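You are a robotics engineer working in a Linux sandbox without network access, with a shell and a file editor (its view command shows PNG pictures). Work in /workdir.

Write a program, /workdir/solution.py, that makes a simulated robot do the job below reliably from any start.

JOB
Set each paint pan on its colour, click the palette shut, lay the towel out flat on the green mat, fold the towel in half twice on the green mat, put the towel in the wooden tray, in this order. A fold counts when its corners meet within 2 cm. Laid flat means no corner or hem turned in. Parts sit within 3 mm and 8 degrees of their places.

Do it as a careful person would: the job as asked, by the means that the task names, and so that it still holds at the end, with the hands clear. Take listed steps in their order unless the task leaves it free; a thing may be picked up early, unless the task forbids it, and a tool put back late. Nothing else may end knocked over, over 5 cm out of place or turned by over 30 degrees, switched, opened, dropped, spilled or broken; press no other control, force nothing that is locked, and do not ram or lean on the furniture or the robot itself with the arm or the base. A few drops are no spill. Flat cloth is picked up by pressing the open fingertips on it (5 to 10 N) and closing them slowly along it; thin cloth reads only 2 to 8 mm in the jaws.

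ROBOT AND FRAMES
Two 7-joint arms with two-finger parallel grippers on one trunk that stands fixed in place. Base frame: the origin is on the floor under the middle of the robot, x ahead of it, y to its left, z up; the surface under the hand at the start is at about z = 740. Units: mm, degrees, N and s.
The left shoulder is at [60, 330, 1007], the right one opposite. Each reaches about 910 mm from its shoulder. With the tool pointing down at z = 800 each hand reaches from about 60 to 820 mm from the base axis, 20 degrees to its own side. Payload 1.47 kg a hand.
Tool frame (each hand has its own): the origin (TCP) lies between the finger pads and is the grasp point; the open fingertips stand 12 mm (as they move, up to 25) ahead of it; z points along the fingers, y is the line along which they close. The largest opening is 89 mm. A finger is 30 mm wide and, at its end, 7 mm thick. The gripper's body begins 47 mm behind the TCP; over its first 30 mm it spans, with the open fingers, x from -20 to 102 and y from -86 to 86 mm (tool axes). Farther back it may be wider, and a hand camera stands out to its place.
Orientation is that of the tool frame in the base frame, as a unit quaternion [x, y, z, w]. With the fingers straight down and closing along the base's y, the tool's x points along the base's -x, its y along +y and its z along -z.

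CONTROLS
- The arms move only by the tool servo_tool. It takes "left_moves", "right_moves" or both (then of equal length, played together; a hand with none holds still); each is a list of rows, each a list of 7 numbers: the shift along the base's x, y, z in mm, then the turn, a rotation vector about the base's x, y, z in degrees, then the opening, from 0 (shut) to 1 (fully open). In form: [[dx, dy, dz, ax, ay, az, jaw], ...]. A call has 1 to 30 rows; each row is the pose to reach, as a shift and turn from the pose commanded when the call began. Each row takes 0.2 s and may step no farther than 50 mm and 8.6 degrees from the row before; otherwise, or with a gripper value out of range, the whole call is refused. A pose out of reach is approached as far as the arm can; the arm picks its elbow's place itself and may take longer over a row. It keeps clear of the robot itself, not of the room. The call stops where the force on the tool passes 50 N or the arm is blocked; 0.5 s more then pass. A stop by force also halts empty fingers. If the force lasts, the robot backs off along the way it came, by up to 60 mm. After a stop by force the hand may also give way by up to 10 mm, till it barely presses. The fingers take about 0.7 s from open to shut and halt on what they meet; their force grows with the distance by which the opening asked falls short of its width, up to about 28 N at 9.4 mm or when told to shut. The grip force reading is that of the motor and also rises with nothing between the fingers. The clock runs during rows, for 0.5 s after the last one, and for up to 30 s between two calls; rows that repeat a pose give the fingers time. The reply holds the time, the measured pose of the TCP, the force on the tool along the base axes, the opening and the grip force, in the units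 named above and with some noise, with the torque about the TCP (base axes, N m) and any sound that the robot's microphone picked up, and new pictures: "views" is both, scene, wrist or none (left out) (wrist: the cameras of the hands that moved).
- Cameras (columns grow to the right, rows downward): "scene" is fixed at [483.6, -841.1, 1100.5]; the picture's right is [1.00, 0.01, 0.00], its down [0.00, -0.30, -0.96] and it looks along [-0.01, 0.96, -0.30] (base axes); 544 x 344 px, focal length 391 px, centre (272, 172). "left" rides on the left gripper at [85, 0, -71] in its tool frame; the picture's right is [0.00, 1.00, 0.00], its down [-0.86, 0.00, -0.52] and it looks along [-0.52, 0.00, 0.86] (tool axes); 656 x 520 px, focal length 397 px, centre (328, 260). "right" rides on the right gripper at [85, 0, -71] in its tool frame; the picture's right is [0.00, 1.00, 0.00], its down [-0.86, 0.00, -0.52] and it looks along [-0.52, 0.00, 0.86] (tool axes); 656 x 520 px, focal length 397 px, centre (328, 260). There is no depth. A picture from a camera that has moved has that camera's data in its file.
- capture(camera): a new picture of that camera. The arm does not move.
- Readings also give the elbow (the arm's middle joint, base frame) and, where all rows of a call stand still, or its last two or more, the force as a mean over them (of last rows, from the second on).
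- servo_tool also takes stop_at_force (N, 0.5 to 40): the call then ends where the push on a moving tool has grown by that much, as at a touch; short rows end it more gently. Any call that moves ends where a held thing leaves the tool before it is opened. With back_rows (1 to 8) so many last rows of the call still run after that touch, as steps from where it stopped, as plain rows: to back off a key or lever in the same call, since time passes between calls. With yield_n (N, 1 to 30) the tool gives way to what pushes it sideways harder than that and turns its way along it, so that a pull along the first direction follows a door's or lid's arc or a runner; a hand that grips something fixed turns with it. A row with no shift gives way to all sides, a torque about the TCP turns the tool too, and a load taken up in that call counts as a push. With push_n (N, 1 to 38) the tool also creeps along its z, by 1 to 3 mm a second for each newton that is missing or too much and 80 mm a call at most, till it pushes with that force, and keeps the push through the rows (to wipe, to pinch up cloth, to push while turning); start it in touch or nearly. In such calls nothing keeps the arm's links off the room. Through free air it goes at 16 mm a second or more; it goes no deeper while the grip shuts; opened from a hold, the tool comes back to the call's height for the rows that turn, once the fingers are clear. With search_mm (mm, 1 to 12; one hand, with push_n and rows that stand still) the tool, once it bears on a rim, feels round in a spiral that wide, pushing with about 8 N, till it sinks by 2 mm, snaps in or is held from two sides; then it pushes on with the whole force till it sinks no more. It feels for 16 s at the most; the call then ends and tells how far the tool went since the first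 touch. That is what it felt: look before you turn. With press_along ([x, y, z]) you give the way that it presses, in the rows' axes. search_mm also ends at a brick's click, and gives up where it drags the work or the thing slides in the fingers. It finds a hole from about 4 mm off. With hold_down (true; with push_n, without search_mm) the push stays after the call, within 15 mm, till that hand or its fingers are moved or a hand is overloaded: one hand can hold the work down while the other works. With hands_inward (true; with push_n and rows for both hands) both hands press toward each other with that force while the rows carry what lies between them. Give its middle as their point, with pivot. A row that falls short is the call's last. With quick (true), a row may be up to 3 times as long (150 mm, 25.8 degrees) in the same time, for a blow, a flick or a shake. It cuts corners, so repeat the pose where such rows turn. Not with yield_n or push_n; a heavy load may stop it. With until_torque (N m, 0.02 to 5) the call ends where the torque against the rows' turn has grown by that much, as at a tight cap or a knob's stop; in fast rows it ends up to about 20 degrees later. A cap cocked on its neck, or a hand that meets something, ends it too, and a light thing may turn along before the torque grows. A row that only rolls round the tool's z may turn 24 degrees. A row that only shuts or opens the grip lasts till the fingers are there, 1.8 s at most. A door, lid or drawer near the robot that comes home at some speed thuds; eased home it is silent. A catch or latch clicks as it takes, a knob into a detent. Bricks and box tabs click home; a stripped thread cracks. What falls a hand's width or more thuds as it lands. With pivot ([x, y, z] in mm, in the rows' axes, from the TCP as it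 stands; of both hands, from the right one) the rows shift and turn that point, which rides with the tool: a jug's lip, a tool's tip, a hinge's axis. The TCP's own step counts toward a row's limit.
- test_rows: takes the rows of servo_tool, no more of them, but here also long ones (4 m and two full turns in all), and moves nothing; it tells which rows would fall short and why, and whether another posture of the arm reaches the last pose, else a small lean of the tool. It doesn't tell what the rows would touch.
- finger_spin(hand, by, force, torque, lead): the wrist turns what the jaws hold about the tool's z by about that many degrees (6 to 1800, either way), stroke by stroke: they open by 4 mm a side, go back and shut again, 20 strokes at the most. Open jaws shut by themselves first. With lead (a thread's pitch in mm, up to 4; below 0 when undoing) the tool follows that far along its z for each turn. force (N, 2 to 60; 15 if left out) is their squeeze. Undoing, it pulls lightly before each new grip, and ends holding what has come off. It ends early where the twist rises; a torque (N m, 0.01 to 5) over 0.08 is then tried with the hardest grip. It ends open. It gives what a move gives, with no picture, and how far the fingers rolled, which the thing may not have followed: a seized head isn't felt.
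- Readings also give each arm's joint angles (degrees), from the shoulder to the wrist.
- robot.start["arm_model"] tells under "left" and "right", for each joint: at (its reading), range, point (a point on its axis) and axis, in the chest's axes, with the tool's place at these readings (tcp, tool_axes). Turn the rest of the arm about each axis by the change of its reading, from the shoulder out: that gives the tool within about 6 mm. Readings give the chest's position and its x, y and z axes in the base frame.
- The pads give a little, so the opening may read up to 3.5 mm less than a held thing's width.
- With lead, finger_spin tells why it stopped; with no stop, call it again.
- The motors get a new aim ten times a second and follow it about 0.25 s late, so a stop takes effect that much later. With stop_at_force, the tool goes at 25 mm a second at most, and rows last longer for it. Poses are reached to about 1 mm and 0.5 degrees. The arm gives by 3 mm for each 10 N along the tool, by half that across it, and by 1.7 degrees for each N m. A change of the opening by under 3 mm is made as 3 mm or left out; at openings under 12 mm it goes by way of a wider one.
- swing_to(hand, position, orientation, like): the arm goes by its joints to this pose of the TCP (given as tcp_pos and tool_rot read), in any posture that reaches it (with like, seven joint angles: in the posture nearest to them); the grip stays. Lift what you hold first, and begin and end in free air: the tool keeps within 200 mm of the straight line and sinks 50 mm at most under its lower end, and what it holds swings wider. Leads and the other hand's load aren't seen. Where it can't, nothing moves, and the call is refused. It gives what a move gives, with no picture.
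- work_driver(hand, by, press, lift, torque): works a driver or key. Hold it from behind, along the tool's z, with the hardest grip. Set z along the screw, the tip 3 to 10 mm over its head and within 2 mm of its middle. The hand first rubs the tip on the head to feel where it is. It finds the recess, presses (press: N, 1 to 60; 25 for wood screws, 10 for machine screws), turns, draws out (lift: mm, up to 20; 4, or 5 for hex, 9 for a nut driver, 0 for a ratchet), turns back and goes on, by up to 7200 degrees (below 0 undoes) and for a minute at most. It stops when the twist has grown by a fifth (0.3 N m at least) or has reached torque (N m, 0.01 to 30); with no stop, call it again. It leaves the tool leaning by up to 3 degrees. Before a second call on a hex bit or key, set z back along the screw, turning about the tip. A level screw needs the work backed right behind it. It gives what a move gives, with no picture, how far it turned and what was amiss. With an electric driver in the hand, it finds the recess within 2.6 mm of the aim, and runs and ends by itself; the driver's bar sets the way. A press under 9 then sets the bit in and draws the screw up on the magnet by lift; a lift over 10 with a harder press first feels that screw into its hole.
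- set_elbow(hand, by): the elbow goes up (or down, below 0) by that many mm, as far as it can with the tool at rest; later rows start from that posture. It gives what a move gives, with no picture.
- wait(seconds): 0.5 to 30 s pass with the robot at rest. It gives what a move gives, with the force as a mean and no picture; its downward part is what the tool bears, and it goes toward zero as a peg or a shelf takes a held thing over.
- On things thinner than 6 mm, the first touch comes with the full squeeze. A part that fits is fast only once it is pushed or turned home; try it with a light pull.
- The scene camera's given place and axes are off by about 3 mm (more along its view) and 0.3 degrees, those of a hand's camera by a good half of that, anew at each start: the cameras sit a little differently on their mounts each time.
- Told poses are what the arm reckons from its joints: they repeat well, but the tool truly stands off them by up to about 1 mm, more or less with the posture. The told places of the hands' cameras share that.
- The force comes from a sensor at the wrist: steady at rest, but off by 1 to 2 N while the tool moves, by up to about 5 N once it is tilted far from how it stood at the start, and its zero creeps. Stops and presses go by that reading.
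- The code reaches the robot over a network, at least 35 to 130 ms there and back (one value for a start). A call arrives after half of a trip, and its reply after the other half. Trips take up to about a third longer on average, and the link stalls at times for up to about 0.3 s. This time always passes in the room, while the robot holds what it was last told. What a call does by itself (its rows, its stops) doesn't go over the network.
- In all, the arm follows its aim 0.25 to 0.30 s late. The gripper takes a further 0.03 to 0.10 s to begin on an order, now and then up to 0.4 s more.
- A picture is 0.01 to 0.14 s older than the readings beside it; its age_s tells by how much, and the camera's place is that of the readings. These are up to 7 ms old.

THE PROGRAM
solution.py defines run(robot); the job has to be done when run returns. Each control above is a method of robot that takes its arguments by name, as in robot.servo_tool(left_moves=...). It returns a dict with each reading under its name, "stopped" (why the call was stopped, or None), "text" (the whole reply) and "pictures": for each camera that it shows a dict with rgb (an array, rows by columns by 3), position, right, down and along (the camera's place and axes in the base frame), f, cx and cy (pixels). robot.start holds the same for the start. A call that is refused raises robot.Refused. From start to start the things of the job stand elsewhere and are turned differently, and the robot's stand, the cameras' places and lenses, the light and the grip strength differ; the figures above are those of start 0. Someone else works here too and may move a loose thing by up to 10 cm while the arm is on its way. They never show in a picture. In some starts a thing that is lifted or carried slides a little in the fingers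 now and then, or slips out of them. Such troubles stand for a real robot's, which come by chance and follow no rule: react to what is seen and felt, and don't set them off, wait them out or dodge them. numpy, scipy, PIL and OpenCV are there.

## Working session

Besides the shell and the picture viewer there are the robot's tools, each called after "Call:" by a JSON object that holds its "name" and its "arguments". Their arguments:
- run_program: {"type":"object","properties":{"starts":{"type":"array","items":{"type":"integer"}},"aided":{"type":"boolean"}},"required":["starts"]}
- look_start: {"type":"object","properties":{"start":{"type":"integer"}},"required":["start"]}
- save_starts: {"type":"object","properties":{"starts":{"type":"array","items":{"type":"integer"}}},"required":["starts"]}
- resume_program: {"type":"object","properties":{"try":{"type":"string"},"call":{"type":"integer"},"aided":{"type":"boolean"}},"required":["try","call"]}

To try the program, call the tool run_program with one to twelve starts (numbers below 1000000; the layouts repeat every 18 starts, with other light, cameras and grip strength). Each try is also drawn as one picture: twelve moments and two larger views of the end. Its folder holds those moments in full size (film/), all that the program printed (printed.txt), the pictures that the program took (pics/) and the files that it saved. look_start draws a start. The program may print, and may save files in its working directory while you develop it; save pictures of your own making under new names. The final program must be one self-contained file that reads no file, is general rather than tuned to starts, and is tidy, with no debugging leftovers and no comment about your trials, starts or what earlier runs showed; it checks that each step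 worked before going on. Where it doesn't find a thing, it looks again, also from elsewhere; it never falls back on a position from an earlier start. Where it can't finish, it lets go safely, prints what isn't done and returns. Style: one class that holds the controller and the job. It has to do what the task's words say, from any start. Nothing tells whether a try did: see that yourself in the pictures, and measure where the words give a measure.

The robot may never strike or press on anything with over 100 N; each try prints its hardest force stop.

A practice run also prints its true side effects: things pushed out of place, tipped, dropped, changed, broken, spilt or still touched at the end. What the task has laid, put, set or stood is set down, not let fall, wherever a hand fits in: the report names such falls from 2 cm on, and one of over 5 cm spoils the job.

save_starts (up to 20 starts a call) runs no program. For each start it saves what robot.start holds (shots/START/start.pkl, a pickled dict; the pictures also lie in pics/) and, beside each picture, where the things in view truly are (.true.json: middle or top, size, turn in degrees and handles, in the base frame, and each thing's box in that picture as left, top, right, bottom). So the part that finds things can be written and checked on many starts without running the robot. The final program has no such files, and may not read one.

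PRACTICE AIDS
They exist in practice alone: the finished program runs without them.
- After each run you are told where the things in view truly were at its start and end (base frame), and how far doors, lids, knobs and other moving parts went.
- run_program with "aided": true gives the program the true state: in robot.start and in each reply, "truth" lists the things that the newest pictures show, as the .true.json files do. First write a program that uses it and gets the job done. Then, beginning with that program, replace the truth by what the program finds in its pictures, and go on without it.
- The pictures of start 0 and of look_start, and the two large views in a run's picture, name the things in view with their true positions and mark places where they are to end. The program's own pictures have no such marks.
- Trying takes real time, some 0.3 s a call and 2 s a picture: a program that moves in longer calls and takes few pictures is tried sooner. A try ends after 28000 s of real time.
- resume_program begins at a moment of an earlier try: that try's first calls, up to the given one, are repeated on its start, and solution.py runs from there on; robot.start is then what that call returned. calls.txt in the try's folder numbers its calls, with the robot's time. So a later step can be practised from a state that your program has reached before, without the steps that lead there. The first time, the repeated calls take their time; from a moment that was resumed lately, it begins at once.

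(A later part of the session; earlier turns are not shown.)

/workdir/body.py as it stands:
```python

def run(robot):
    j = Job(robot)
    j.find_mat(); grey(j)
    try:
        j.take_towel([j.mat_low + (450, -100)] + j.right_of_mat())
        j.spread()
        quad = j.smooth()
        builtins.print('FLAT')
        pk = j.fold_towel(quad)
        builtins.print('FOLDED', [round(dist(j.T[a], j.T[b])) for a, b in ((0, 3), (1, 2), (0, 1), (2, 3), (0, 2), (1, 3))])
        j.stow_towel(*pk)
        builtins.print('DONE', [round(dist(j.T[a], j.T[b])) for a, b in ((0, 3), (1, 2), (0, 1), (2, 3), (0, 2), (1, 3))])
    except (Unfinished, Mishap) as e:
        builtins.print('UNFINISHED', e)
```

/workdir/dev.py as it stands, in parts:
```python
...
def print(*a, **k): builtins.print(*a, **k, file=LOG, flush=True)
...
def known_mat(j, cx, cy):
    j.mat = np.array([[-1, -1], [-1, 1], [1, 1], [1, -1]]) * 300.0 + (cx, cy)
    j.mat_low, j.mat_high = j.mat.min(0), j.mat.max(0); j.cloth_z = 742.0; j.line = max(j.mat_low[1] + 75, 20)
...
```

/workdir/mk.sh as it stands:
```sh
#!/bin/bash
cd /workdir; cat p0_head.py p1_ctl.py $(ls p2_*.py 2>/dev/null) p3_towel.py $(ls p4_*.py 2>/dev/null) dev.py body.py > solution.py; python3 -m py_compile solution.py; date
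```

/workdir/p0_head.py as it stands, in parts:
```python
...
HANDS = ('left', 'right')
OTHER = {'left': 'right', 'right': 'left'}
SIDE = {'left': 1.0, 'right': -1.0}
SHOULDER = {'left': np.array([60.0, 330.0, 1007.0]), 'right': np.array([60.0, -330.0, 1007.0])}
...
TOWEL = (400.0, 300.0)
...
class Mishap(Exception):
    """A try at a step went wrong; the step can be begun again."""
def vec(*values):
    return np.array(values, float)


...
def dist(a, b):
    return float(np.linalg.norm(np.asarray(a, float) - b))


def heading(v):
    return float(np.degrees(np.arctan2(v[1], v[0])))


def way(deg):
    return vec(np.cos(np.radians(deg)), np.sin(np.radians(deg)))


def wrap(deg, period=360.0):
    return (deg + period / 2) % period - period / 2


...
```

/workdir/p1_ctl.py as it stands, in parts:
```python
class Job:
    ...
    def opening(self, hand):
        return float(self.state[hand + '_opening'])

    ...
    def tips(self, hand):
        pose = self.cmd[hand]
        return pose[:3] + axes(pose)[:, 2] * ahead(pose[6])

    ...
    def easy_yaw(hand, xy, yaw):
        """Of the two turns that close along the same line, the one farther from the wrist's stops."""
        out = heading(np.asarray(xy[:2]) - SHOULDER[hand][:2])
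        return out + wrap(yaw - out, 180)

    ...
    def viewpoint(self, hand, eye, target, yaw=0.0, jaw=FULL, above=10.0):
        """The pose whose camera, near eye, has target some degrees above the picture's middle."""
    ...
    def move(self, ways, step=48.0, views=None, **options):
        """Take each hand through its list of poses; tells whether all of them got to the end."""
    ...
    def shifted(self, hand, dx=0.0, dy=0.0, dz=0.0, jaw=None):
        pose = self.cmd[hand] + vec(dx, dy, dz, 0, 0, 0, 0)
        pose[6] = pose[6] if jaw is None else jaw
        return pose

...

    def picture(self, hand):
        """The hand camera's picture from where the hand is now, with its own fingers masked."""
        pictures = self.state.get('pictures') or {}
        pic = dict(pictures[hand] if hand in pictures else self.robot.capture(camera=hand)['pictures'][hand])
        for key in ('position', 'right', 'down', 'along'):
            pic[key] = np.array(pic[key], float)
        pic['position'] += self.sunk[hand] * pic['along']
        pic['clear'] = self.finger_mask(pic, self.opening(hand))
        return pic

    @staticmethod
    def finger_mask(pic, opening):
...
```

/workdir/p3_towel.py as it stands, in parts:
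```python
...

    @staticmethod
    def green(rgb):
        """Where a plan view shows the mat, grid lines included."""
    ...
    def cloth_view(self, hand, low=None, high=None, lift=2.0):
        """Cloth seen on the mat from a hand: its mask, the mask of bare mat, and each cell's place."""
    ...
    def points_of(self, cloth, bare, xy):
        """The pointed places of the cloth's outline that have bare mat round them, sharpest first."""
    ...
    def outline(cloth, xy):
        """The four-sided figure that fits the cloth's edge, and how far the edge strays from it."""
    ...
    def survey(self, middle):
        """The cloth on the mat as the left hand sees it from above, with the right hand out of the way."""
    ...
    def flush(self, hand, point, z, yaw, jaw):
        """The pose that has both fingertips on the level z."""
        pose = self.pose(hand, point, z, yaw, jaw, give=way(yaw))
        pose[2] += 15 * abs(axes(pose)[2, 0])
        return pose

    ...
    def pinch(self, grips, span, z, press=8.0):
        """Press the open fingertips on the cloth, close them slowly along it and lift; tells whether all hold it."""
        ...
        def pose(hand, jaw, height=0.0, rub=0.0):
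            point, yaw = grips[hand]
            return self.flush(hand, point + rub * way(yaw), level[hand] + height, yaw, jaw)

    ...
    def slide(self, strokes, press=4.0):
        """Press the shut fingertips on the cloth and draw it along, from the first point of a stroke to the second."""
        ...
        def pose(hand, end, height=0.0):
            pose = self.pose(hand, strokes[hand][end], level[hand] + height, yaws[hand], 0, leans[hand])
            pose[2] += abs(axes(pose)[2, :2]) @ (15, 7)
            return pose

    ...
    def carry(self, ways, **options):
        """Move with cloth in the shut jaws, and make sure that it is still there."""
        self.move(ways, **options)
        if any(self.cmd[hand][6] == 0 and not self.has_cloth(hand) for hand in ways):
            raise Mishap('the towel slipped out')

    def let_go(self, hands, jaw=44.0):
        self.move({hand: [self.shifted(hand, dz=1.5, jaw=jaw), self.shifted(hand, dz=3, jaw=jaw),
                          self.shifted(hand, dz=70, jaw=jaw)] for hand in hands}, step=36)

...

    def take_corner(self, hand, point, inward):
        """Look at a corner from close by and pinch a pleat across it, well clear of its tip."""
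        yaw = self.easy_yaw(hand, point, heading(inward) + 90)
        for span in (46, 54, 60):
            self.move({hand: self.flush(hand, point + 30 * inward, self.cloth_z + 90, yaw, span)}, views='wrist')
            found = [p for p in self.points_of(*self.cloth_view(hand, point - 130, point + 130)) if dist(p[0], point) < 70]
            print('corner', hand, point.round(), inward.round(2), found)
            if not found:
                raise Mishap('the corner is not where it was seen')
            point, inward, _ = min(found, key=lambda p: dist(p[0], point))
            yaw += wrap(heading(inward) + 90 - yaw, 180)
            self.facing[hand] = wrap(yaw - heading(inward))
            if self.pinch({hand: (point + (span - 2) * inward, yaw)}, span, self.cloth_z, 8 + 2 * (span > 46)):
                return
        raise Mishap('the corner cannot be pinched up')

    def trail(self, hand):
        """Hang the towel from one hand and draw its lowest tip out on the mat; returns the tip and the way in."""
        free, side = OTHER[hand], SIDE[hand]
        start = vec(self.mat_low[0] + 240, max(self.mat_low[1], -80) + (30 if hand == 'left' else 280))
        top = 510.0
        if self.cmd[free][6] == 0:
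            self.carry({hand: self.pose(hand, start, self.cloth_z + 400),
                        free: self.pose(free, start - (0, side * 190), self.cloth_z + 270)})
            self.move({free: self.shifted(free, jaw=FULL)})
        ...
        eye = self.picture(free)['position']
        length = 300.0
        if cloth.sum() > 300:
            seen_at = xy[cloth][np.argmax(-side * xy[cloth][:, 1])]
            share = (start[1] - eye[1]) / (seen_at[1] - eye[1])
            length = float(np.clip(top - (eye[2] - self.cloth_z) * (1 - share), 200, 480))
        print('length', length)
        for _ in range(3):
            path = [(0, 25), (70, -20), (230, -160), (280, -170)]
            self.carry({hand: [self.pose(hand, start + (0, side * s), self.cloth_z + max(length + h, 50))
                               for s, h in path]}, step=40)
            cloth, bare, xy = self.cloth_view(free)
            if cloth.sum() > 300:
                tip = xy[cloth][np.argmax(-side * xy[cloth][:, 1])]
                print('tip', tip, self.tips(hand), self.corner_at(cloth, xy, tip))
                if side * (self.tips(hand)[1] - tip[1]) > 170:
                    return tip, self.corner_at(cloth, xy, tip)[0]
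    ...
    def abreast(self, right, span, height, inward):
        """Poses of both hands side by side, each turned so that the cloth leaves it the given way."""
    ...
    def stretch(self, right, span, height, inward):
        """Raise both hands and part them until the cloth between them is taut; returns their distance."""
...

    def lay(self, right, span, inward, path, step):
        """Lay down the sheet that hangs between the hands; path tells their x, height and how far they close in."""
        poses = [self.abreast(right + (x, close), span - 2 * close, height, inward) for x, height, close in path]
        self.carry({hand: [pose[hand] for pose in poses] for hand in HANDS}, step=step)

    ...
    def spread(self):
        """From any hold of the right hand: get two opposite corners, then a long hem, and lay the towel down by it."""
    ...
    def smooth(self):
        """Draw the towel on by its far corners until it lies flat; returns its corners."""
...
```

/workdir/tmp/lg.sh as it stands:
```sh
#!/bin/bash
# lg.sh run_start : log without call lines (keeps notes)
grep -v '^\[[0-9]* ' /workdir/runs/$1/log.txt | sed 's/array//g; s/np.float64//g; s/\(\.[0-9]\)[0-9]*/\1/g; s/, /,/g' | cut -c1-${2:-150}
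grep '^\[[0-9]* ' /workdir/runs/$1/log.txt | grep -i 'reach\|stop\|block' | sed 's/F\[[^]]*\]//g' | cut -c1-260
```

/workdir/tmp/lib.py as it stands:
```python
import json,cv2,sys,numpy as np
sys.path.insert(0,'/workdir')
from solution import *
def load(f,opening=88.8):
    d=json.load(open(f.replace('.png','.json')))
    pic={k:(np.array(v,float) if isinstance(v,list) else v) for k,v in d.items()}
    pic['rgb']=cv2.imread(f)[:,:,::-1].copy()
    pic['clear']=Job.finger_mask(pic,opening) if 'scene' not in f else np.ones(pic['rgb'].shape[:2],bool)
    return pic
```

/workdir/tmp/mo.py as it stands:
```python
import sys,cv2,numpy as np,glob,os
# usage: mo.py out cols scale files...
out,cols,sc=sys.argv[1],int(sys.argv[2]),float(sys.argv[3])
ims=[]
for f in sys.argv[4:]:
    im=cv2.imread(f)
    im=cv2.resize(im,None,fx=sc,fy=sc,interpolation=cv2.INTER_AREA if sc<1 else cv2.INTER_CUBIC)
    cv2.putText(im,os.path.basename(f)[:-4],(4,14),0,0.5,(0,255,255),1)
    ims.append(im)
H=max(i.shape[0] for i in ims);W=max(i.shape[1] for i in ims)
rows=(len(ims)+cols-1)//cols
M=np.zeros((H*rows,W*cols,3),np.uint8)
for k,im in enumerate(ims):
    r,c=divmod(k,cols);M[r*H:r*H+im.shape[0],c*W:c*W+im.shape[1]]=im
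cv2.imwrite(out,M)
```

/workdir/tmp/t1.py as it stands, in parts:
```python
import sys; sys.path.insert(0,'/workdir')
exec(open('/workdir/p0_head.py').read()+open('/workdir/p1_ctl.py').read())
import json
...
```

View /workdir/tmp/m.png

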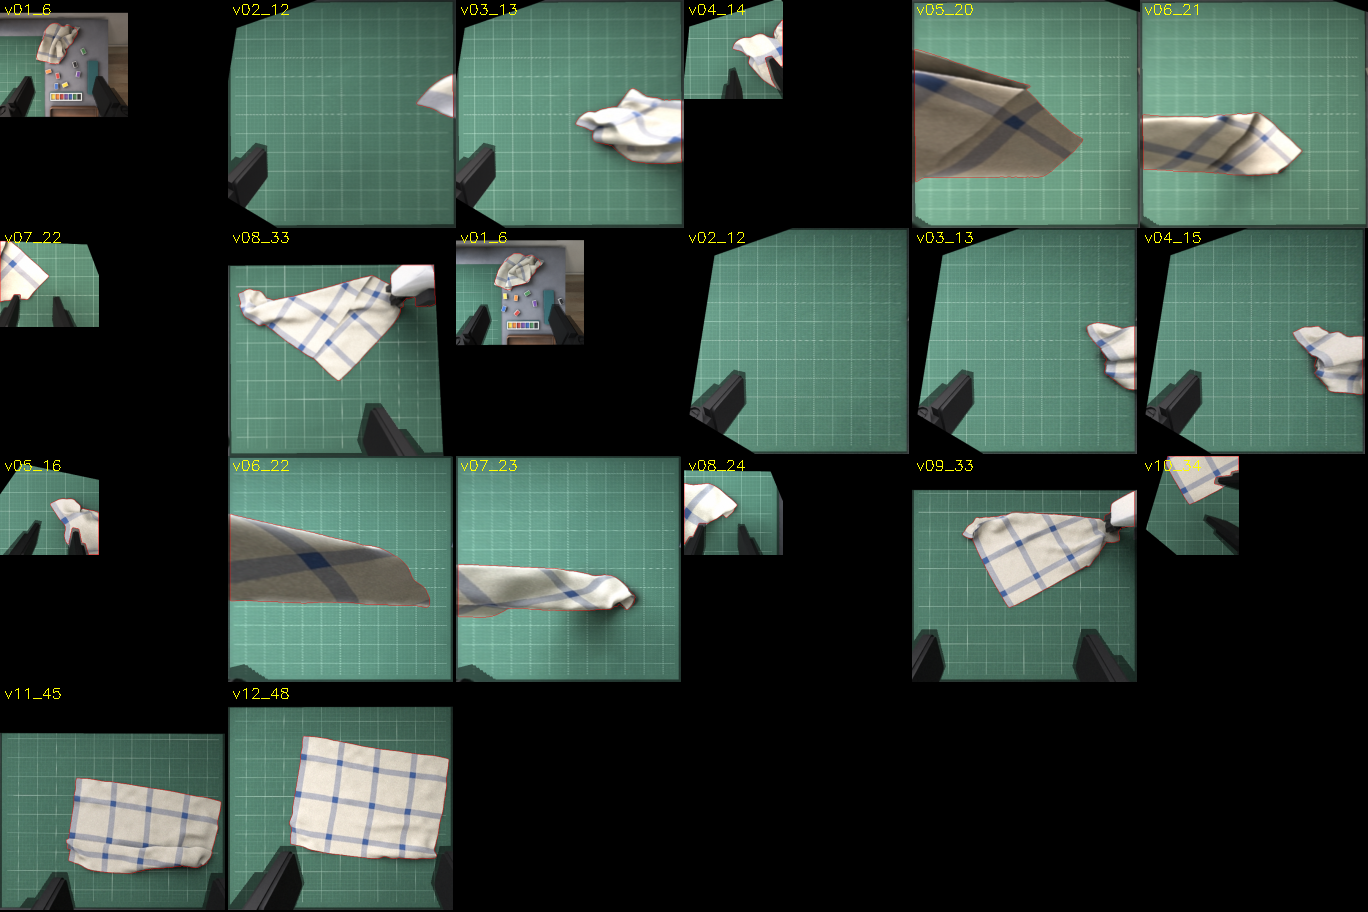

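```bash
cd /workdir && ls runs/052_start8/film | head -20; python3 - <<'P'
import json
for k in range(18): print(k, json.load(open(f'shots/{k}/pics/000_scene.json'))['position'], end='; ')
P
python3 - <<'P'
s=open('/workdir/p1_ctl.py').read()
s=s.replace('''    def picture(self, hand):
        """The hand camera's picture from where the hand is now, with its own fingers masked."""
        pictures = self.state.get('pictures') or {}
        pic = dict(pictures[hand] if hand in pictures else self.robot.capture(camera=hand)['pictures'][hand])
        for key in ('position', 'right', 'down', 'along'):
            pic[key] = np.array(pic[key], float)
        pic['position'] += self.sunk[hand] * pic['along']
        pic['clear'] = self.finger_mask(pic, self.opening(hand))
        return pic
''','''    def picture(self, camera):
        """A camera's picture from where it is now; a hand's own fingers are masked."""
        pictures = self.state.get('pictures') or {}
        pic = dict(pictures[camera] if camera in pictures else self.robot.capture(camera=camera)['pictures'][camera])
        for key in ('position', 'right', 'down', 'along'):
            pic[key] = np.array(pic[key], float)
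        pic['clear'] = np.ones(pic['rgb'].shape[:2], bool)
        if camera in HANDS:
            pic['position'] += self.sunk[camera] * pic['along']
            pic['clear'] = self.finger_mask(pic, self.opening(camera))
        return pic
''')
open('/workdir/p1_ctl.py','w').write(s)
P
./mk.sh; cat > tmp/t10.py <<'P'
import sys,glob; sys.path.insert(0,'tmp')
from lib import *
ims=[]
for r,m,n in (('052_start8',(490,155),10),('052_start8',(490,155),11),('025_start0',(490,305),7),('052_start17',(490,405),7)):
    pic=load(f'runs/{r}/pics/000_scene.png')
    im=cv2.imread(sorted(glob.glob(f'runs/{r}/film/*.png'))[n]); pic['rgb']=cv2.resize(im,(544,344))[:,:,::-1]
    j=Job.__new__(Job); j.table=740; known_mat(j,*m); j.picture=lambda c:pic
    def show(rgb,mask,seen):
        im=np.clip(rgb[:,:,::-1],0,255).astype(np.uint8).copy()
        cs,_=cv2.findContours(mask.astype(np.uint8),cv2.RETR_LIST,cv2.CHAIN_APPROX_NONE); cv2.drawContours(im,cs,-1,(0,0,255),1)
        ims.append(cv2.resize(im[::-1,::-1],(300,300)))
    j.show=show
    builtins.print(r,im.shape,j.points_of(*j.cloth_view('scene')))
cv2.imwrite('tmp/m.png',np.hstack(ims))
P
python3 tmp/t10.py
```

```text
00_0s.png
01_6s.png
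02_13s.png
03_18s.png
04_25s.png
05_32s.png
06_44s.png
07_50s.png
08_57s.png
09_62s.png
10_68s.png
11_72s.png
0 [483.6, -841.1, 1100.5]; 1 [313.4, 1000.8, 1324.0]; 2 [511.8, -875.6, 1062.4]; 3 [46.4, -814.9, 1284.1]; 4 [165.7, -809.8, 1141.2]; 5 [815.4, 1072.6, 1098.6]; 6 [423.1, -875.6, 1306.2]; 7 [767.4, 954.6, 1241.0]; 8 [774.2, 919.4, 1262.7]; 9 [54.6, -809.7, 1288.3]; 10 [563.1, 971.6, 1313.0]; 11 [172.9, 939.2, 1307.1]; 12 [100.6, -827.2, 1166.5]; 13 [233.4, 1072.7, 1248.3]; 14 [248.6, 954.0, 1109.2]; 15 [-64.3, 1364.7, 1216.5]; 16 [395.6, 1015.6, 1192.3]; 17 [695.8, -696.4, 1223.8]; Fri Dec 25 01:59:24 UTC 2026
052_start8 (400, 640, 3) [(array([202., 443.]), array([-0.15094887, -0.98854157]), np.float64(19.91912532207899)), (array([202., 363.]), array([-0.99705768, -0.07665493]), np.float64(34.97164616205914)), (array([202., 290.]), array([-0.99839779,  0.05658494]), np.float64(34.915057737848684)), (array([203., 229.]), array([-0.95608739, -0.29308172]), np.float64(36.44294519153088)), (array([203., 168.]), array([-0.99997391,  0.00722293]), np.float64(38.70648215994895)), (array([204.,  96.]), array([-0.99997143,  0.00755884]), np.float64(38.7630705841594)), (array([ 778., -120.]), array([-0.91871772, -0.39491487]), np.float64(62.190678207286396)), (array([677., 294.]), array([-0.2586216 , -0.96597871]), np.float64(74.3571894125335)), (array([615., 382.]), array([-0.95268386, -0.30396293]), np.float64(112.44119890616749)), (array([395., 170.]), array([0.99257936, 0.12159856]), np.float64(112.72414102721974)), (array([ 657., -117.]), array([ 0.05302889, -0.99859298]), np.float64(104.00952369881018)), (array([ 718., -117.]), array([ 0.03734434, -0.99930246]), np.float64(106.61259121249097)), (array([202.,  36.]), array([ 0.78539694, -0.61899245]), np.float64(125.45653647457138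)), (array([684., 234.]), array([-0.7927531 ,  0.60954288]), np.float64(120.75969726510388)), (array([337.,  86.]), array([-0.44904969, -0.89350679]), np.float64(125.34335962615047))]
052_start8 (400, 640, 3) [(array([202., 145.]), array([-0.14090894, -0.99002256]), np.float64(17.42923465681912)), (array([202.,  82.]), array([-0.97808219, -0.20821918]), np.float64(33.67011240521875)), (array([202.,  11.]), array([-0.9978215 , -0.06597167]), np.float64(34.23599664732327)), (array([202., -50.]), array([-0.99740663, -0.07197226]), np.float64(35.02823458626959)), (array([ 778., -120.]), array([-0.90322716, -0.42916278]), np.float64(58.62560748202794)), (array([ 202., -111.]), array([ 0.79723489, -0.60366922]), np.float64(66.66116371991208)), (array([ 268., -121.]), array([ 0.07555137, -0.99714191]), np.float64(85.05240158830887)), (array([ 364., -121.]), array([ 0.04685217, -0.99890183]), np.float64(88.78723758619869)), (array([ 426., -121.]), array([ 0.0320444 , -0.99948645]), np.float64(91.44689352408992)), (array([621., 380.]), array([-0.98477073, -0.17385799]), np.float64(99.76539188302631)), (array([ 487., -120.]), array([ 0.03300581, -0.99945516]), np.float64(95.06855267355883)), (array([394., 174.]), array([0.99879006, 0.04917739]), np.float64(104.63199636512516)), (array([ 645., -119.]), array([-0.03491443, -0.99939031]), np.float64(100.8405719430249)), (array([ 717., -118.]), array([ 0.03543219, -0.99937208]), np.float64(101.34986776091895)), (array([557., 407.]), array([ 0.39607255, -0.91821922]), np.float64(118.32639502405446))]
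025_start0 (400, 640, 3) [(array([202., 288.]), array([-0.1239394 ,  0.99228979]), np.float64(19.91912532207899)), (array([203., 368.]), array([-0.98594077, -0.16709518]), np.float64(39.38554325047437)), (array([204., 428.]), array([-0.81760393,  0.57578105]), np.float64(43.629675066258244)), (array([763., 382.]), array([0.2321962 , 0.97266897]), np.float64(48.948986942040705)), (array([204., 512.]), array([-0.99997564, -0.00697953]), np.float64(47.13815736730625)), (array([610.,  37.]), array([-0.25533564,  0.96685248]), np.float64(92.6352504325094)), (array([402., 329.]), array([ 0.92335521, -0.38394682]), np.float64(116.4023886008991)), (array([764., 517.]), array([0.98763643, 0.1567619 ]), np.float64(120.92946253773523))]
052_start17 (400, 640, 3) [(array([202., 686.]), array([0.9637867 , 0.26667433]), np.float64(42.724260278891016)), (array([676., 400.]), array([-0.11788942,  0.99302673]), np.float64(63.32244669149543)), (array([778., 680.]), array([-0.93458556,  0.35573844]), np.float64(65.24645311465079)), (array([264., 680.]), array([-0.04636681,  0.99892448]), np.float64(85.9578163756761)), (array([324., 678.]), array([0.04958319, 0.99877   ]), np.float64(86.75005431462243)), (array([404., 677.]), array([0.01644791, 0.99986472]), np.float64(88.22135334409417)), (array([568., 142.]), array([0.43659391, 0.89965869]), np.float64(97.95456230829186)), (array([389., 443.]), array([ 0.90443421, -0.42661312]), np.float64(106.04670697038645)), (array([615., 674.]), array([-0.22177651,  0.97509752]), np.float64(105.08470375880877)), (array([677., 673.]), array([0.07971044, 0.99681806]), np.float64(102.19869412407573)), (array([669., 513.]), array([-0.56136324, -0.82756952]), np.float64(133.4920927124555))]
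```

View /workdir/tmp/m.png

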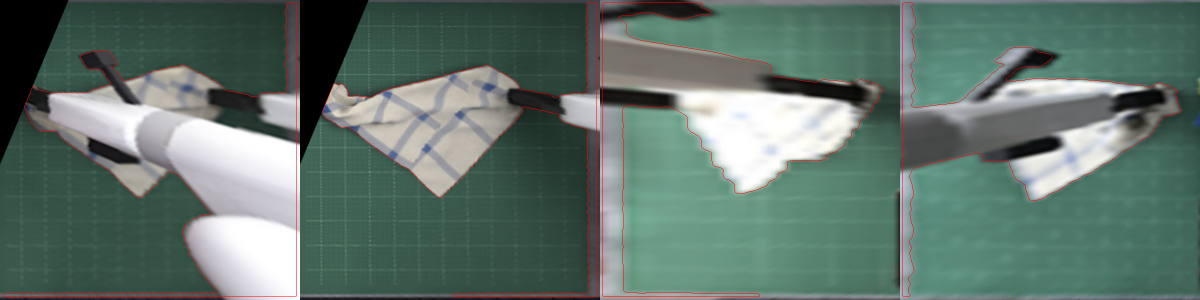

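```bash
cd /workdir && python3 - <<'P'
s=open('/workdir/p1_ctl.py').read()
a=s.index("    def picture(self, camera):"); b=s.index("    @staticmethod\n    def finger_mask")
s=s[:a]+'''    def picture(self, hand):
        """The hand camera's picture from where the hand is now, with its own fingers masked."""
        pictures = self.state.get('pictures') or {}
        pic = dict(pictures[hand] if hand in pictures else self.robot.capture(camera=hand)['pictures'][hand])
        for key in ('position', 'right', 'down', 'along'):
            pic[key] = np.array(pic[key], float)
        pic['position'] += self.sunk[hand] * pic['along']
        pic['clear'] = self.finger_mask(pic, self.opening(hand))
        return pic

'''+s[b:]
open('/workdir/p1_ctl.py','w').write(s)
s=open('p3_towel.py').read()
s=s.replace("path = [(0, 25), (70, -20), (230, -160), (280, -170)]","path = [(0, 25), (70, -20), (215, -160), (260, -170)]")
a=s.index("    def take_corner("); b=s.index("    def trail(")
s=s[:a]+'''    def take_corner(self, hand, point, inward):
        """Look at a corner from close by and pinch a pleat across it, well clear of its tip."""
        out = heading(point - SHOULDER[hand][:2])
        yaw = out + wrap(heading(inward) + 90 * SIDE[hand] - out)
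        yaw = yaw if abs(yaw - out) < 135 else self.easy_yaw(hand, point, yaw)
        for span in (46, 54, 60):
            self.move({hand: self.flush(hand, point + 30 * inward, self.cloth_z + 90, yaw, span)}, views='wrist')
            found = [p for p in self.points_of(*self.cloth_view(hand, point - 130, point + 130)) if dist(p[0], point) < 70]
            print('corner', hand, point.round(), inward.round(2), found)
            if not found:
                raise Mishap('the corner is not where it was seen')
            point, inward, _ = min(found, key=lambda p: dist(p[0], point))
            yaw += wrap(heading(inward) + 90 - yaw, 180)
            self.facing[hand] = wrap(yaw - heading(inward))
            if self.pinch({hand: (point + (span - 2) * inward, yaw)}, span, self.cloth_z, 8 + 2 * (span > 46)):
                return
        raise Mishap('the corner cannot be pinched up')

'''+s[b:]
a=s.index("    def lay(self, right")
s=s[:a]+'''    def lay(self, right, span, inward, path, **options):
        """Lay down the sheet that hangs between the hands; path tells their x, height and how far they close in."""
        poses = [self.abreast(right + (x, close), span - 2 * close, height, inward) for x, height, close in path]
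        self.carry({hand: [pose[hand] for pose in poses] for hand in HANDS}, **options)

    # ------------------------------------------------------------------ spreading the towel

    def take_diagonal(self):
        """From any hold of the right hand, take the lowest corner in turn until two opposite ones are held."""
        hand = 'right'
        for turn in range(5):
            self.take_corner(OTHER[hand], *self.trail(hand))
            hand = OTHER[hand]
            span = self.stretch(vec(290, self.line), 316, 275, 90) if turn else 0
            if span > 335:
                return span
        raise Mishap('no two opposite corners were found')

    def take_long_hem(self, span):
        """Lay the towel down as a triangle; the hand that is nearer to the free corner on top takes that one."""
        def aside(hand):
            cloth, _, xy = self.cloth_view(hand)
            tip = min(xy[cloth], key=lambda p: p[0], default=(0, np.inf))
            print('aside', hand, tip, self.tips(hand))
            return abs(tip[1] - self.tips(hand)[1])

        right = vec(600, self.line)
        self.lay(right, span, 90, [(-320, 265, 0), (-200, 190, 0), (-70, 65, 0)], step=36, views='wrist')
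        hand = min(HANDS, key=aside)
        self.lay(right, span, 90, [(-15, 25, 0), (0, 5, 0)], step=36)
        self.let_go([hand])
        held = self.tips(OTHER[hand])[:2]
        middle = vec(480, held[1] + 260 * SIDE[hand])
        self.move({hand: self.viewpoint(hand, vec(*middle, self.cloth_z + 400), vec(*middle, self.cloth_z))}, views='wrist')
        points = [p for p in self.points_of(*self.cloth_view(hand)) if p[0][0] < 490 and 265 < dist(p[0], held) < 420]
        print(points)
        if not points:
            raise Mishap('the corner at the end of the long hem is hidden')
        self.take_corner(hand, *max(points, key=lambda p: dist(p[0], held))[:2])
        self.carry({hand: self.pose(hand, held + (-60, 260 * SIDE[hand]), self.cloth_z + 160),
                    OTHER[hand]: self.pose(OTHER[hand], held, self.cloth_z + 160)})

    def lay_by_hem(self, trailing):
        """Let the sheet hang by the long hem in the hands and lay it down trailing along x (1) or against it (-1)."""
        right, inward = vec(480 - 150 * trailing, self.line), 90 - 45 * trailing
        span = self.stretch(right + (320 * trailing, 0), 270, 310, inward)
        path = [(330, 290, 0), (215, 215, 0), (55, 70, 0), (-25, 45, 0), (-25, 30, 0), (8, 7, 12)]
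        self.lay(right, span, inward, np.multiply(path, (trailing, 1, 1)), step=[48, 36, 36, 30, 20, 14])
        self.let_go(HANDS)

    def free_hem(self, trailing):
        """Look at the towel: its outline, whether it lies flat, and the trailing hem's corners with their ways in."""
        cloth, _, xy = self.survey((480, self.line + 150))
        quad, stray = self.outline(cloth, xy)
        print('quad', None if quad is None else quad.round().tolist(), stray)
        if quad is None:
            raise Mishap('the towel does not lie open')
        sides = np.linalg.norm(quad - np.roll(quad, 1, 0), axis=1)
        flat = stray < 12 and (abs(sides - np.tile(TOWEL, 2) + 8) < 14).all()
        print('sides', sides, flat)
        ends = quad[[1, 2]] if trailing > 0 else quad[[0, 3]]
        along = heading(ends[1] - ends[0])
        if abs(dist(*ends) - TOWEL[0]) > 45:
            raise Mishap('the towel does not lie open')
        return quad, flat, {'right': (ends[0], way(along + 45 * trailing)), 'left': (ends[1], way(along + 135 * trailing))}

    def lay_out(self):
        """Lay the towel down by a long hem and draw it flat by the other one; if need be, again the other way."""
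        self.take_long_hem(self.take_diagonal())
        for trailing in (1, -1, 1, -1):
            self.lay_by_hem(trailing)
            starts = {hand: point + 31 * inward for hand, (point, inward) in self.free_hem(trailing)[2].items()}
            middle, half = (starts['left'] + starts['right']) / 2, dist(*starts.values()) / 2 + 2
            middle += np.clip((480 + 160 * trailing, self.line + 150) - middle, (-140, -25), (140, 25))
            self.slide({hand: (starts[hand], middle + (0, half * SIDE[hand])) for hand in HANDS})
            quad, flat, corners = self.free_hem(trailing)
            if flat:
                return quad
            self.take_corner('right', *corners['right'])
            self.carry({'right': self.shifted('right', dy=30)})
            self.take_corner('left', *corners['left'])
        raise Mishap('the towel does not come to lie flat')
'''
open('p3_towel.py','w').write(s)
s=open('body.py').read()
s=s.replace("        j.spread()\n        quad = j.smooth()\n","        quad = j.lay_out()\n")
open('body.py','w').write(s)
P
./mk.sh
```

```text
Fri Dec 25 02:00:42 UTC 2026
```

Call:
{"name": "run_program", "arguments": {"starts": [8,17], "aided": true}}

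```text
start 8: the program ran to its end; ended at 100 s after 46 calls; force stops 0; side effects: none; picture: runs/053_start8/film.png
truly, at the start (base frame, mm): pocket palette middle [465.0, -260.0, 745.0], turned -90.0 degrees; paint pan middle [522.0, -208.0, 747.0], turned -89.0 degrees; paint pan middle [529.0, -255.0, 747.0], turned 24.0 degrees; paint pan middle [636.0, -307.0, 747.0], turned -73.0 degrees; paint pan middle [706.0, -352.0, 747.0], turned 116.0 degrees; paint pan middle [577.0, -216.0, 747.0], turned 101.0 degrees; paint pan middle [600.0, -167.0, 747.0], turned -162.0 degrees; paint pan middle [585.0, -324.0, 747.0], turned -102.0 degrees; palette lid middle [568.0, -400.0, 750.0], turned 0.0 degrees; towel middle [759.0, -222.0, 757.0], its own corners [[765.0, -195.0, 741.0], [840.0, -308.0, 742.0], [755.0, -219.0, 781.0], [662.0, -131.0, 743.0]], 26% lying open; green mat top [490.0, 155.0, 742.0], turned 90.0 degrees; cloth tray top [318.0, -300.0, 745.0], turned -90.0 degrees; wooden tray middle [318.0, -300.0, 752.0], turned -90.0 degrees
truly, at the end (base frame, mm): pocket palette middle [465.0, -260.0, 745.0], turned -90.0 degrees; paint pan middle [522.0, -208.0, 747.0], turned -89.0 degrees; paint pan middle [529.0, -255.0, 747.0], turned 24.0 degrees; paint pan middle [636.0, -307.0, 747.0], turned -73.0 degrees; paint pan middle [706.0, -352.0, 747.0], turned 116.0 degrees; paint pan middle [577.0, -216.0, 747.0], turned 101.0 degrees; paint pan middle [600.0, -167.0, 747.0], turned -162.0 degrees; paint pan middle [585.0, -324.0, 747.0], turned -102.0 degrees; palette lid middle [568.0, -400.0, 750.0], turned 0.0 degrees; towel middle [386.0, 143.0, 750.0], its own corners [[312.0, 323.0, 743.0], [332.0, 5.0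, 743.0], [524.0, -31.0, 743.0], [418.0, 113.0, 744.0]], 56% lying open; green mat top [490.0, 155.0, 742.0], turned 90.0 degrees; cloth tray top [318.0, -300.0, 745.0], turned -90.0 degrees; wooden tray middle [318.0, -300.0, 752.0], turned -90.0 degrees
UNFINISHED the towel does not lie open

start 17: the program ran to its end; ended at 294 s after 121 calls; force stops 1, the hardest at 50 N; side effects: none; picture: runs/053_start17/film.png
truly, at the start (base frame, mm): pocket palette middle [465.0, -10.0, 745.0], turned -90.0 degrees; paint pan middle [554.0, 90.0, 747.0], turned 70.0 degrees; paint pan middle [619.0, 84.0, 747.0], turned -86.0 degrees; paint pan middle [592.0, -210.0, 747.0], turned -66.0 degrees; paint pan middle [634.0, -33.0, 747.0], turned 32.0 degrees; paint pan middle [531.0, 22.0, 747.0], turned 47.0 degrees; paint pan middle [610.0, 27.0, 747.0], turned -96.0 degrees; paint pan middle [581.0, -72.0, 747.0], turned -79.0 degrees; palette lid middle [562.0, -146.0, 750.0], turned 2.0 degrees; towel middle [758.0, 4.0, 759.0], its own corners [[744.0, 9.0, 741.0], [821.0, -92.0, 742.0], [775.0, -38.0, 787.0], [681.0, 112.0, 743.0]], 26% lying open; green mat top [490.0, 405.0, 742.0], turned 90.0 degrees; cloth tray top [318.0, -50.0, 745.0], turned -90.0 degrees; wooden tray middle [318.0, -50.0, 752.0], turned -90.0 degrees
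truly, at the end (base frame, mm): pocket palette middle [465.0, -10.0, 745.0], turned -90.0 degrees; paint pan middle [554.0, 90.0, 747.0], turned 70.0 degrees; paint pan middle [619.0, 84.0, 747.0], turned -86.0 degrees; paint pan middle [592.0, -210.0, 747.0], turned -66.0 degrees; paint pan middle [634.0, -33.0, 747.0], turned 32.0 degrees; paint pan middle [531.0, 22.0, 747.0], turned 47.0 degrees; paint pan middle [610.0, 27.0, 747.0], turned -96.0 degrees; paint pan middle [581.0, -72.0, 747.0], turned -79.0 degrees; palette lid middle [562.0, -146.0, 750.0], turned 2.0 degrees; towel middle [313.0, -44.0, 749.0], its own corners [[242.0, 47.0, 746.0], [243.0, 47.0, 752.0], [247.0, 56.0, 751.0], [244.0, 45.0, 750.0]], 27% lying open; green mat top [490.0, 405.0, 742.0], turned 90.0 degrees; cloth tray top [318.0, -50.0, 745.0], turned -90.0 degrees; wooden tray middle [318.0, -50.0, 752.0], turned -90.0 degrees; fabric stamp middle [242.0, 765.0, 766.0], turned -76.0 degrees
FLAT
FOLDED [6, 10, 9, 18, 15, 11]
DONE [5, 10, 6, 11, 11, 3]
```

```bash
cd /workdir; tmp/lg.sh 053_start8 | tail -22; echo; tmp/lg.sh 053_start17 | grep -v '^stretch\|^corner' | tail -n +18; python3 tmp/mo.py tmp/m.png 7 0.32 $(python3 - <<'P'
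import glob,cv2
for r,n in (('053_start8',7),('053_start17',10)):
    print(*[f for f in sorted(glob.glob(f'runs/{r}/v*.png'))[n:] if cv2.imread(f).shape[0]>300])
P
)
```

```text
    TOWEL [[446,-40,1224],[490,-80,932],[429,-69,843],[395,-17,1038]] 0.0 1267.0 [194,108,298,205,382,156]
length 427.4
tip [409.9   2.1] [431.9 210.         999.4] (([-0.2, 0.9]),(100.6))
    TOWEL [[442,223,972],[496,111,745],[413,2,743],[369,219,789]] 0.2 1015.0 [197,137,259,226,320,172]
corner right [410.   2.] [-0.2   0.9] [(([413.9,  3.1]),([-0.3, 0.9]),(96.9))]
stretch 316 -0.1
stretch 332 0.2
stretch 348 0.3
stretch 358 0.4
stretch 368 0.7
    TOWEL [[539,400,780],[426,124,743],[499,11,785],[440,200,748]] 0.3 822.0 [225,141,301,201,391,77]
aside left [406.9 191.1] [530.   385.8 807.  ]
aside right [372.9 124.1] [530.  20. 807.]
    TOWEL [[606,410,743],[433,135,743],[585,-16,754],[478,206,745]] 0.4 767.0 [241,215,325,247,427,84]
[(([413.9,136.1]),([0.9,0.2]),(115.2))]
    TOWEL [[606,410,743],[433,135,743],[585,-15,754],[478,206,745]] 0.4 767.0 [241,214,325,246,426,84]
corner right [414. 136.] [0.9 0.2] [(([411.9,143.1]),([0.9,0.1]),(116.7))]
stretch 270 0.3
stretch 280 0.9
    TOWEL [[312,323,743],[332,5,743],[524,-31,743],[418,113,744]] 0.5 797.0 [235,195,319,179,413,138]
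quad [[266.0,-27.0],[532.0,-43.0],[517.0,224.0],[308.0,324.0]] inf
sides [354.0 266.3 267.5 231.6] False

aside right [403. 380.] [530. 183. 807.]
    TOWEL [[613,586,752],[445,276,747],[615,153,748],[396,458,752]] 0.5 765.0 [252,210,353,376,433,189]
[(([392.,455.]),([ 0.9,-0.1]),(116.7))]
    TOWEL [[613,586,752],[445,276,747],[615,153,748],[396,458,752]] 0.5 765.0 [252,210,353,376,433,189]
    TOWEL [[528,530,754],[517,145,743],[315,142,750],[315,507,752]] 0.7 775.0 [214,202,385,365,443,415]
quad [[280.0,147.0],[520.0,143.0],[540.0,529.0],[270.0,531.0]] 46.1
sides [383.3 239.6 386.5 269.8] False
    TOWEL [[655,529,750],[656,142,743],[368,135,743],[374,515,753]] 0.9 753.0 [281,288,387,380,487,468]
quad [[362.0,132.0],[652.0,137.0],[657.0,528.0],[361.0,528.0]] 15.1
sides [396.2 289.3 391.5 296.2] False
    TOWEL [[655,529,750],[656,142,743],[368,135,743],[374,515,753]] 0.9 753.0 [281,288,387,380,487,468]
    TOWEL [[658,523,750],[625,185,746],[390,117,743],[382,502,753]] 0.9 786.0 [277,245,340,385,487,399]
    TOWEL [[659,530,749],[631,158,743],[421,141,743],[425,525,753]] 0.8 768.0 [234,211,373,384,456,421]
quad [[414.0,133.0],[684.0,169.0],[680.0,528.0],[412.0,536.0]] 38.2
sides [402.9 272.3 359.5 268.7 ] False
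    TOWEL [[592,526,754],[594,146,743],[308,138,743],[310,527,750]] 1.0 754.0 [282,286,380,389,481,475]
quad [[305.0,139.0],[600.0,139.0],[601.0,532.0],[305.0,534.0]] 16.3
sides [394.5  294.6  392.5 296.4] False
    TOWEL [[592,526,754],[594,146,743],[308,138,743],[310,527,750]] 1.0 754.0 [282,286,380,389,481,475]
    TOWEL [[584,512,753],[565,126,743],[335,190,753],[306,515,750]] 0.9 786.0 [278,239,387,326,407,467]
    TOWEL [[526,537,753],[540,153,743],[311,139,744],[314,504,749]] 0.8 772.0 [215,229,384,365,452,418]
quad [[286.0,145.0],[548.0,145.0],[535.0,539.0],[267.0,530.0]] 52.2
sides [385.4 261.7 394.0 267.4] False
    TOWEL [[653,531,750],[651,144,743],[363,146,743],[367,525,751]] 1.0 755.0 [286,288,387,379,482,475]
quad [[356.0,142.0],[651.0,138.0],[657.0,533.0],[360.0,536.0]] 11.5
sides [394.3 294.4 394.7 297.7] True
    TOWEL [[585,493,743],[346,178,745],[347,177,749],[585,485,760]] 0.4 855.0 [19,4,395,389,396,389]
    TOWEL [[585,493,743],[347,181,754],[342,185,757],[585,485,760]] 0.4 855.0 [19,7,393,386,393,386]
    TOWEL [[544,432,743],[384,283,927],[394,294,930],[543,423,760]] 0.3 941.0 [19,15,286,260,277,270]
far corner [544. 436.] 279.9 14.4
    TOWEL [[542,434,743],[545,434,761],[561,435,748],[542,431,745]] 0.2 775.0 [4,21,18,20,20,17]
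    TOWEL [[542,434,743],[548,438,749],[556,440,743],[541,430,747]] 0.2 768.0 [6,10,9,18,15,11]
packet 45.4 206.8 154.7 30557
    TOWEL [[542,434,743],[548,438,749],[556,440,743],[541,430,747]] 0.2 768.0 [6,10,9,18,15,11]
tray [315.8 -51.4  90.        ]
    TOWEL [[248,147,743],[249,150,748],[254,157,745],[249,144,746]] 0.2 814.0 [4,9,6,14,12,6]
    TOWEL [[242,47,746],[243,47,752],[247,56,751],[244,45,750]] 0.2 771.0 [5,10,6,11,11,3]
in tray 27864 [-80.8 -77.3] [107.1  76.6]
[111 servo t=275.4 +5.2 real 63] r 296.9 -29.9 821.9 171.9 5.7 39.7 4.8  g28 q[83,23,-62,-64] stops so far: 1, the hardest at 50 N stopped in row 19 (right hand): the force on the tool passed its limit
[112 servo t=277.5 +2.1 real 32] r 316.2 -144.1 776.7 180 0.2 34.8 4.8  g28 q[60,40,-60,-81] stops so far: 1, the hardest at 50 N
[113 servo t=279.6 +2.1 real 14] r 315.6 -188.8 866.8 180 0.3 34.8 15.6  g0 q[73,30,-87,-68] stops so far: 1, the hardest at 50 N
[114 servo t=284.5 +4.9 real 5] r 412 -100.7 1046.8 15.8 -0.2 3 27.5  g0 q[80,44,-90,157] stops so far: 1, the hardest at 50 N
[115 servo t=285.6 +1.1 real 2] r 418.2 -94.4 1059 4.1 -0.2 1.3 30.8  g0 q[76,42,-83,175] right hand out of reach, approached as far as the arm can: row 2 (row  stops so far: 1, the hardest at 50 N
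[116 swing t=290.6 +5.0 real 6] r 418 -94 1059.3 4.1 0.1 1.4 30.8  g0 q[131,-55,-62,69] stops so far: 1, the hardest at 50 N
[117 servo t=292.1 +1.5 real 3] r 339.8 -52.1 1064.3 -0.1 30.9 -0.3 88.9  g0 q[123,-49,-43,94] stops so far: 1, the hardest at 50 N
[118 swing t=294.4 +2.3 real 2] r 339.8 -52.3 1064 -0.1 30.9 -0.4 88.9  g0 q[50,-31,6,67] stops so far: 1, the hardest at 50 N
```

View /workdir/tmp/m.png

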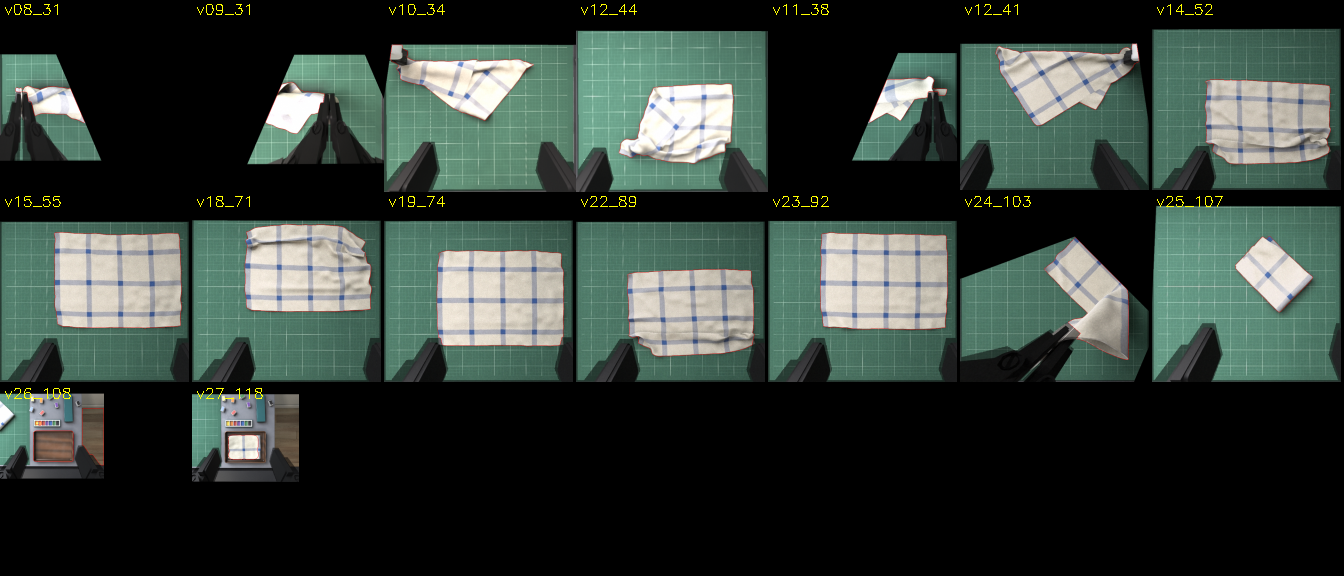

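```bash
cd /workdir && grep '^\[\(109\|110\|111\|112\) ' runs/053_start17/log.txt | cut -c1-330; sed -n '109,113p' runs/053_start17/calls.txt | cut -c1-200; grep '^\[\(1[4-9]\|2[0-9]\) ' runs/053_start8/log.txt | cut -c1-170; ls runs/053_start17/pics | tail -12; ls runs/053_start17/film; python3 tmp/mo.py tmp/m.png 3 0.65 $(ls runs/053_start17/pics/*right.png | tail -2 | head -1) runs/053_start17/film/1[01]*.png
```

```text
[109 servo t=268.0 +5.5 real 12] l 419.7 520.1 1052.5 -0.2 0.5 -0.1 88.4 F[0.1,0.1,-0.3] g0 q[-3,-15,-21,-23] r 464.2 252.1 767.9 135.3 2.5 2.4 44 F[-0.0,0.2,2.4] g1 q[38,64,32,-66]
[110 servo t=270.2 +2.2 real 22] r 479.3 266.8 770 135.4 2.8 3.3 6.8 F[-0.3,-0.6,3.1] g8 q[42,70,32,-69]
[111 servo t=275.4 +5.2 real 63] r 296.9 -29.9 821.9 171.9 5.7 39.7 4.8 F[0.0,0.7,0.3] g28 q[83,23,-62,-64] stops so far: 1, the hardest at 50 N stopped in row 19 (right hand): the force on the tool passed its limit
[112 servo t=277.5 +2.1 real 32] r 316.2 -144.1 776.7 180 0.2 34.8 4.8 F[0.0,-0.2,-0.4] g28 q[60,40,-60,-81] stops so far: 1, the hardest at 50 N
109 258.3 s servo_tool
110 260.9 s servo_tool
111 262.5 s servo_tool
112 268.0 s servo_tool
113 270.2 s servo_tool
[14 servo t=34.9 +3.4 real 11] l 465.6 106.4 854.6 2.6 0.1 -0.1 45.4 F[-0.4,-0.2,0.0] g0 q[-20,11,50,40]
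[15 servo t=37.1 +2.2 real 7] l 462.4 91.7 767.4 -7 0.1 -0.2 46.4 F[-1.3,0.7,5.9] g1 q[-10,25,40,44]
[16 servo t=39.4 +2.3 real 9] l 463 91.6 769.1 -6.9 0.3 -0.4 4.8 F[0.2,-0.2,6.3] g7 q[-11,25,40,44]
[17 servo t=40.3 +0.9 real 4] l 460.5 92.7 795 -6.8 -0 -0.1 4.8 F[-0.1,-0.2,-0.3] g6 q[-13,21,44,41]
[18 servo t=43.5 +3.2 real 16] l 432.4 -50.1 1166 -6.8 -0 -0.1 4.8 F[-0.3,-0.9,-1.2] g7 q[8,23,55,50] r 431.9 -239.9 1035.6 12.3 0.1 0 7 F[-0.1,0.7,0.4] g19 q[38,-20,-21,
[19 servo t=45.8 +2.3 real 10] r 431.9 -240.2 1036.4 12.3 0.1 0 89 F[-0.0,0.1,0.2] g0 q[38,-20,-21,8]
[20 servo t=48.8 +3.0 real 12] l 428.8 -45.9 1275.5 -6.8 9.1 -9.4 4.8 F[0.0,0.0,-0.4] g7 q[11,19,54,48] r 372.2 -290.9 1060.1 -0.1 37.9 47 89 F[-0.2,0.2,0.4] g0 q[26,-76,
[21 servo t=52.2 +3.4 real 15] l 431.9 210 1023.6 -7 0 0.1 4.8 F[-0.2,-0.1,-0.5] g6 q[-23,-21,35,0]
[22 servo t=55.4 +3.2 real 16] r 404.1 30.7 856 11.7 0.1 -0.1 45.4 F[0.1,0.0,0.1] g0 q[50,13,-3,33]
[23 servo t=57.4 +2.0 real 10] r 400.9 44.6 767 17.4 0.1 0.1 46.1 F[-0.3,-0.2,2.7] g1 q[51,25,-3,28]
[24 servo t=59.6 +2.2 real 10] r 402.1 44.5 768 17.6 0.3 0.2 2.9 F[0.8,-0.2,5.2] g5 q[51,24,-3,28]
[25 servo t=61.3 +1.7 real 7] r 399.7 45 794.6 17.7 0.1 0 2.6 F[0.2,0.3,0.1] g4 q[51,21,-3,28]
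[26 servo t=63.5 +2.2 real 13] l 290.3 336.2 1040.9 -0.2 -0.2 -0.1 4.8 F[-0.7,-0.1,-0.2] g7 q[-24,-52,14,-16] r 289.7 20 1041 -0.1 -0.1 0.2 2.6 F[-0.3,-0.4,0.4] g5 q[56,-
[27 servo t=64.7 +1.2 real 6] l 289.7 352.1 1041 -0.2 -0.2 -0.1 4.8 F[-0.1,-0.2,-0.4] g7 q[-25,-51,12,-18] r 289.9 20 1040.8 -0.1 -0.2 0.2 2.6 F[0.2,0.3,-0.2] g4 q[55,-11
[28 servo t=65.9 +1.2 real 6] l 290.1 368 1041 -0.2 -0.2 -0.1 4.8 F[-0.3,-0.2,-0.4] g7 q[-25,-50,10,-19] r 289.9 20 1040.8 -0.1 -0.2 0.2 2.6 F[0.2,0.4,-0.2] g4 q[55,-11,0
[29 servo t=67.1 +1.2 real 6] l 290.4 377.7 1041.1 -0.2 -0.2 -0.1 4.8 F[-0.5,-0.3,-0.6] g7 q[-26,-50,9,-20] r 289.9 20.1 1040.8 -0.1 -0.2 0.2 2.6 F[0.3,0.6,-0.2] g4 q[55,
138_left.json
138_left.png
142_left.json
142_left.png
142_right.json
142_right.png
143_right.json
143_right.png
147_right.json
147_right.png
154_right.json
154_right.png
00_0s.png
01_19s.png
02_38s.png
03_64s.png
04_81s.png
05_100s.png
06_120s.png
07_143s.png
08_171s.png
09_213s.png
10_253s.png
11_294s.png
```

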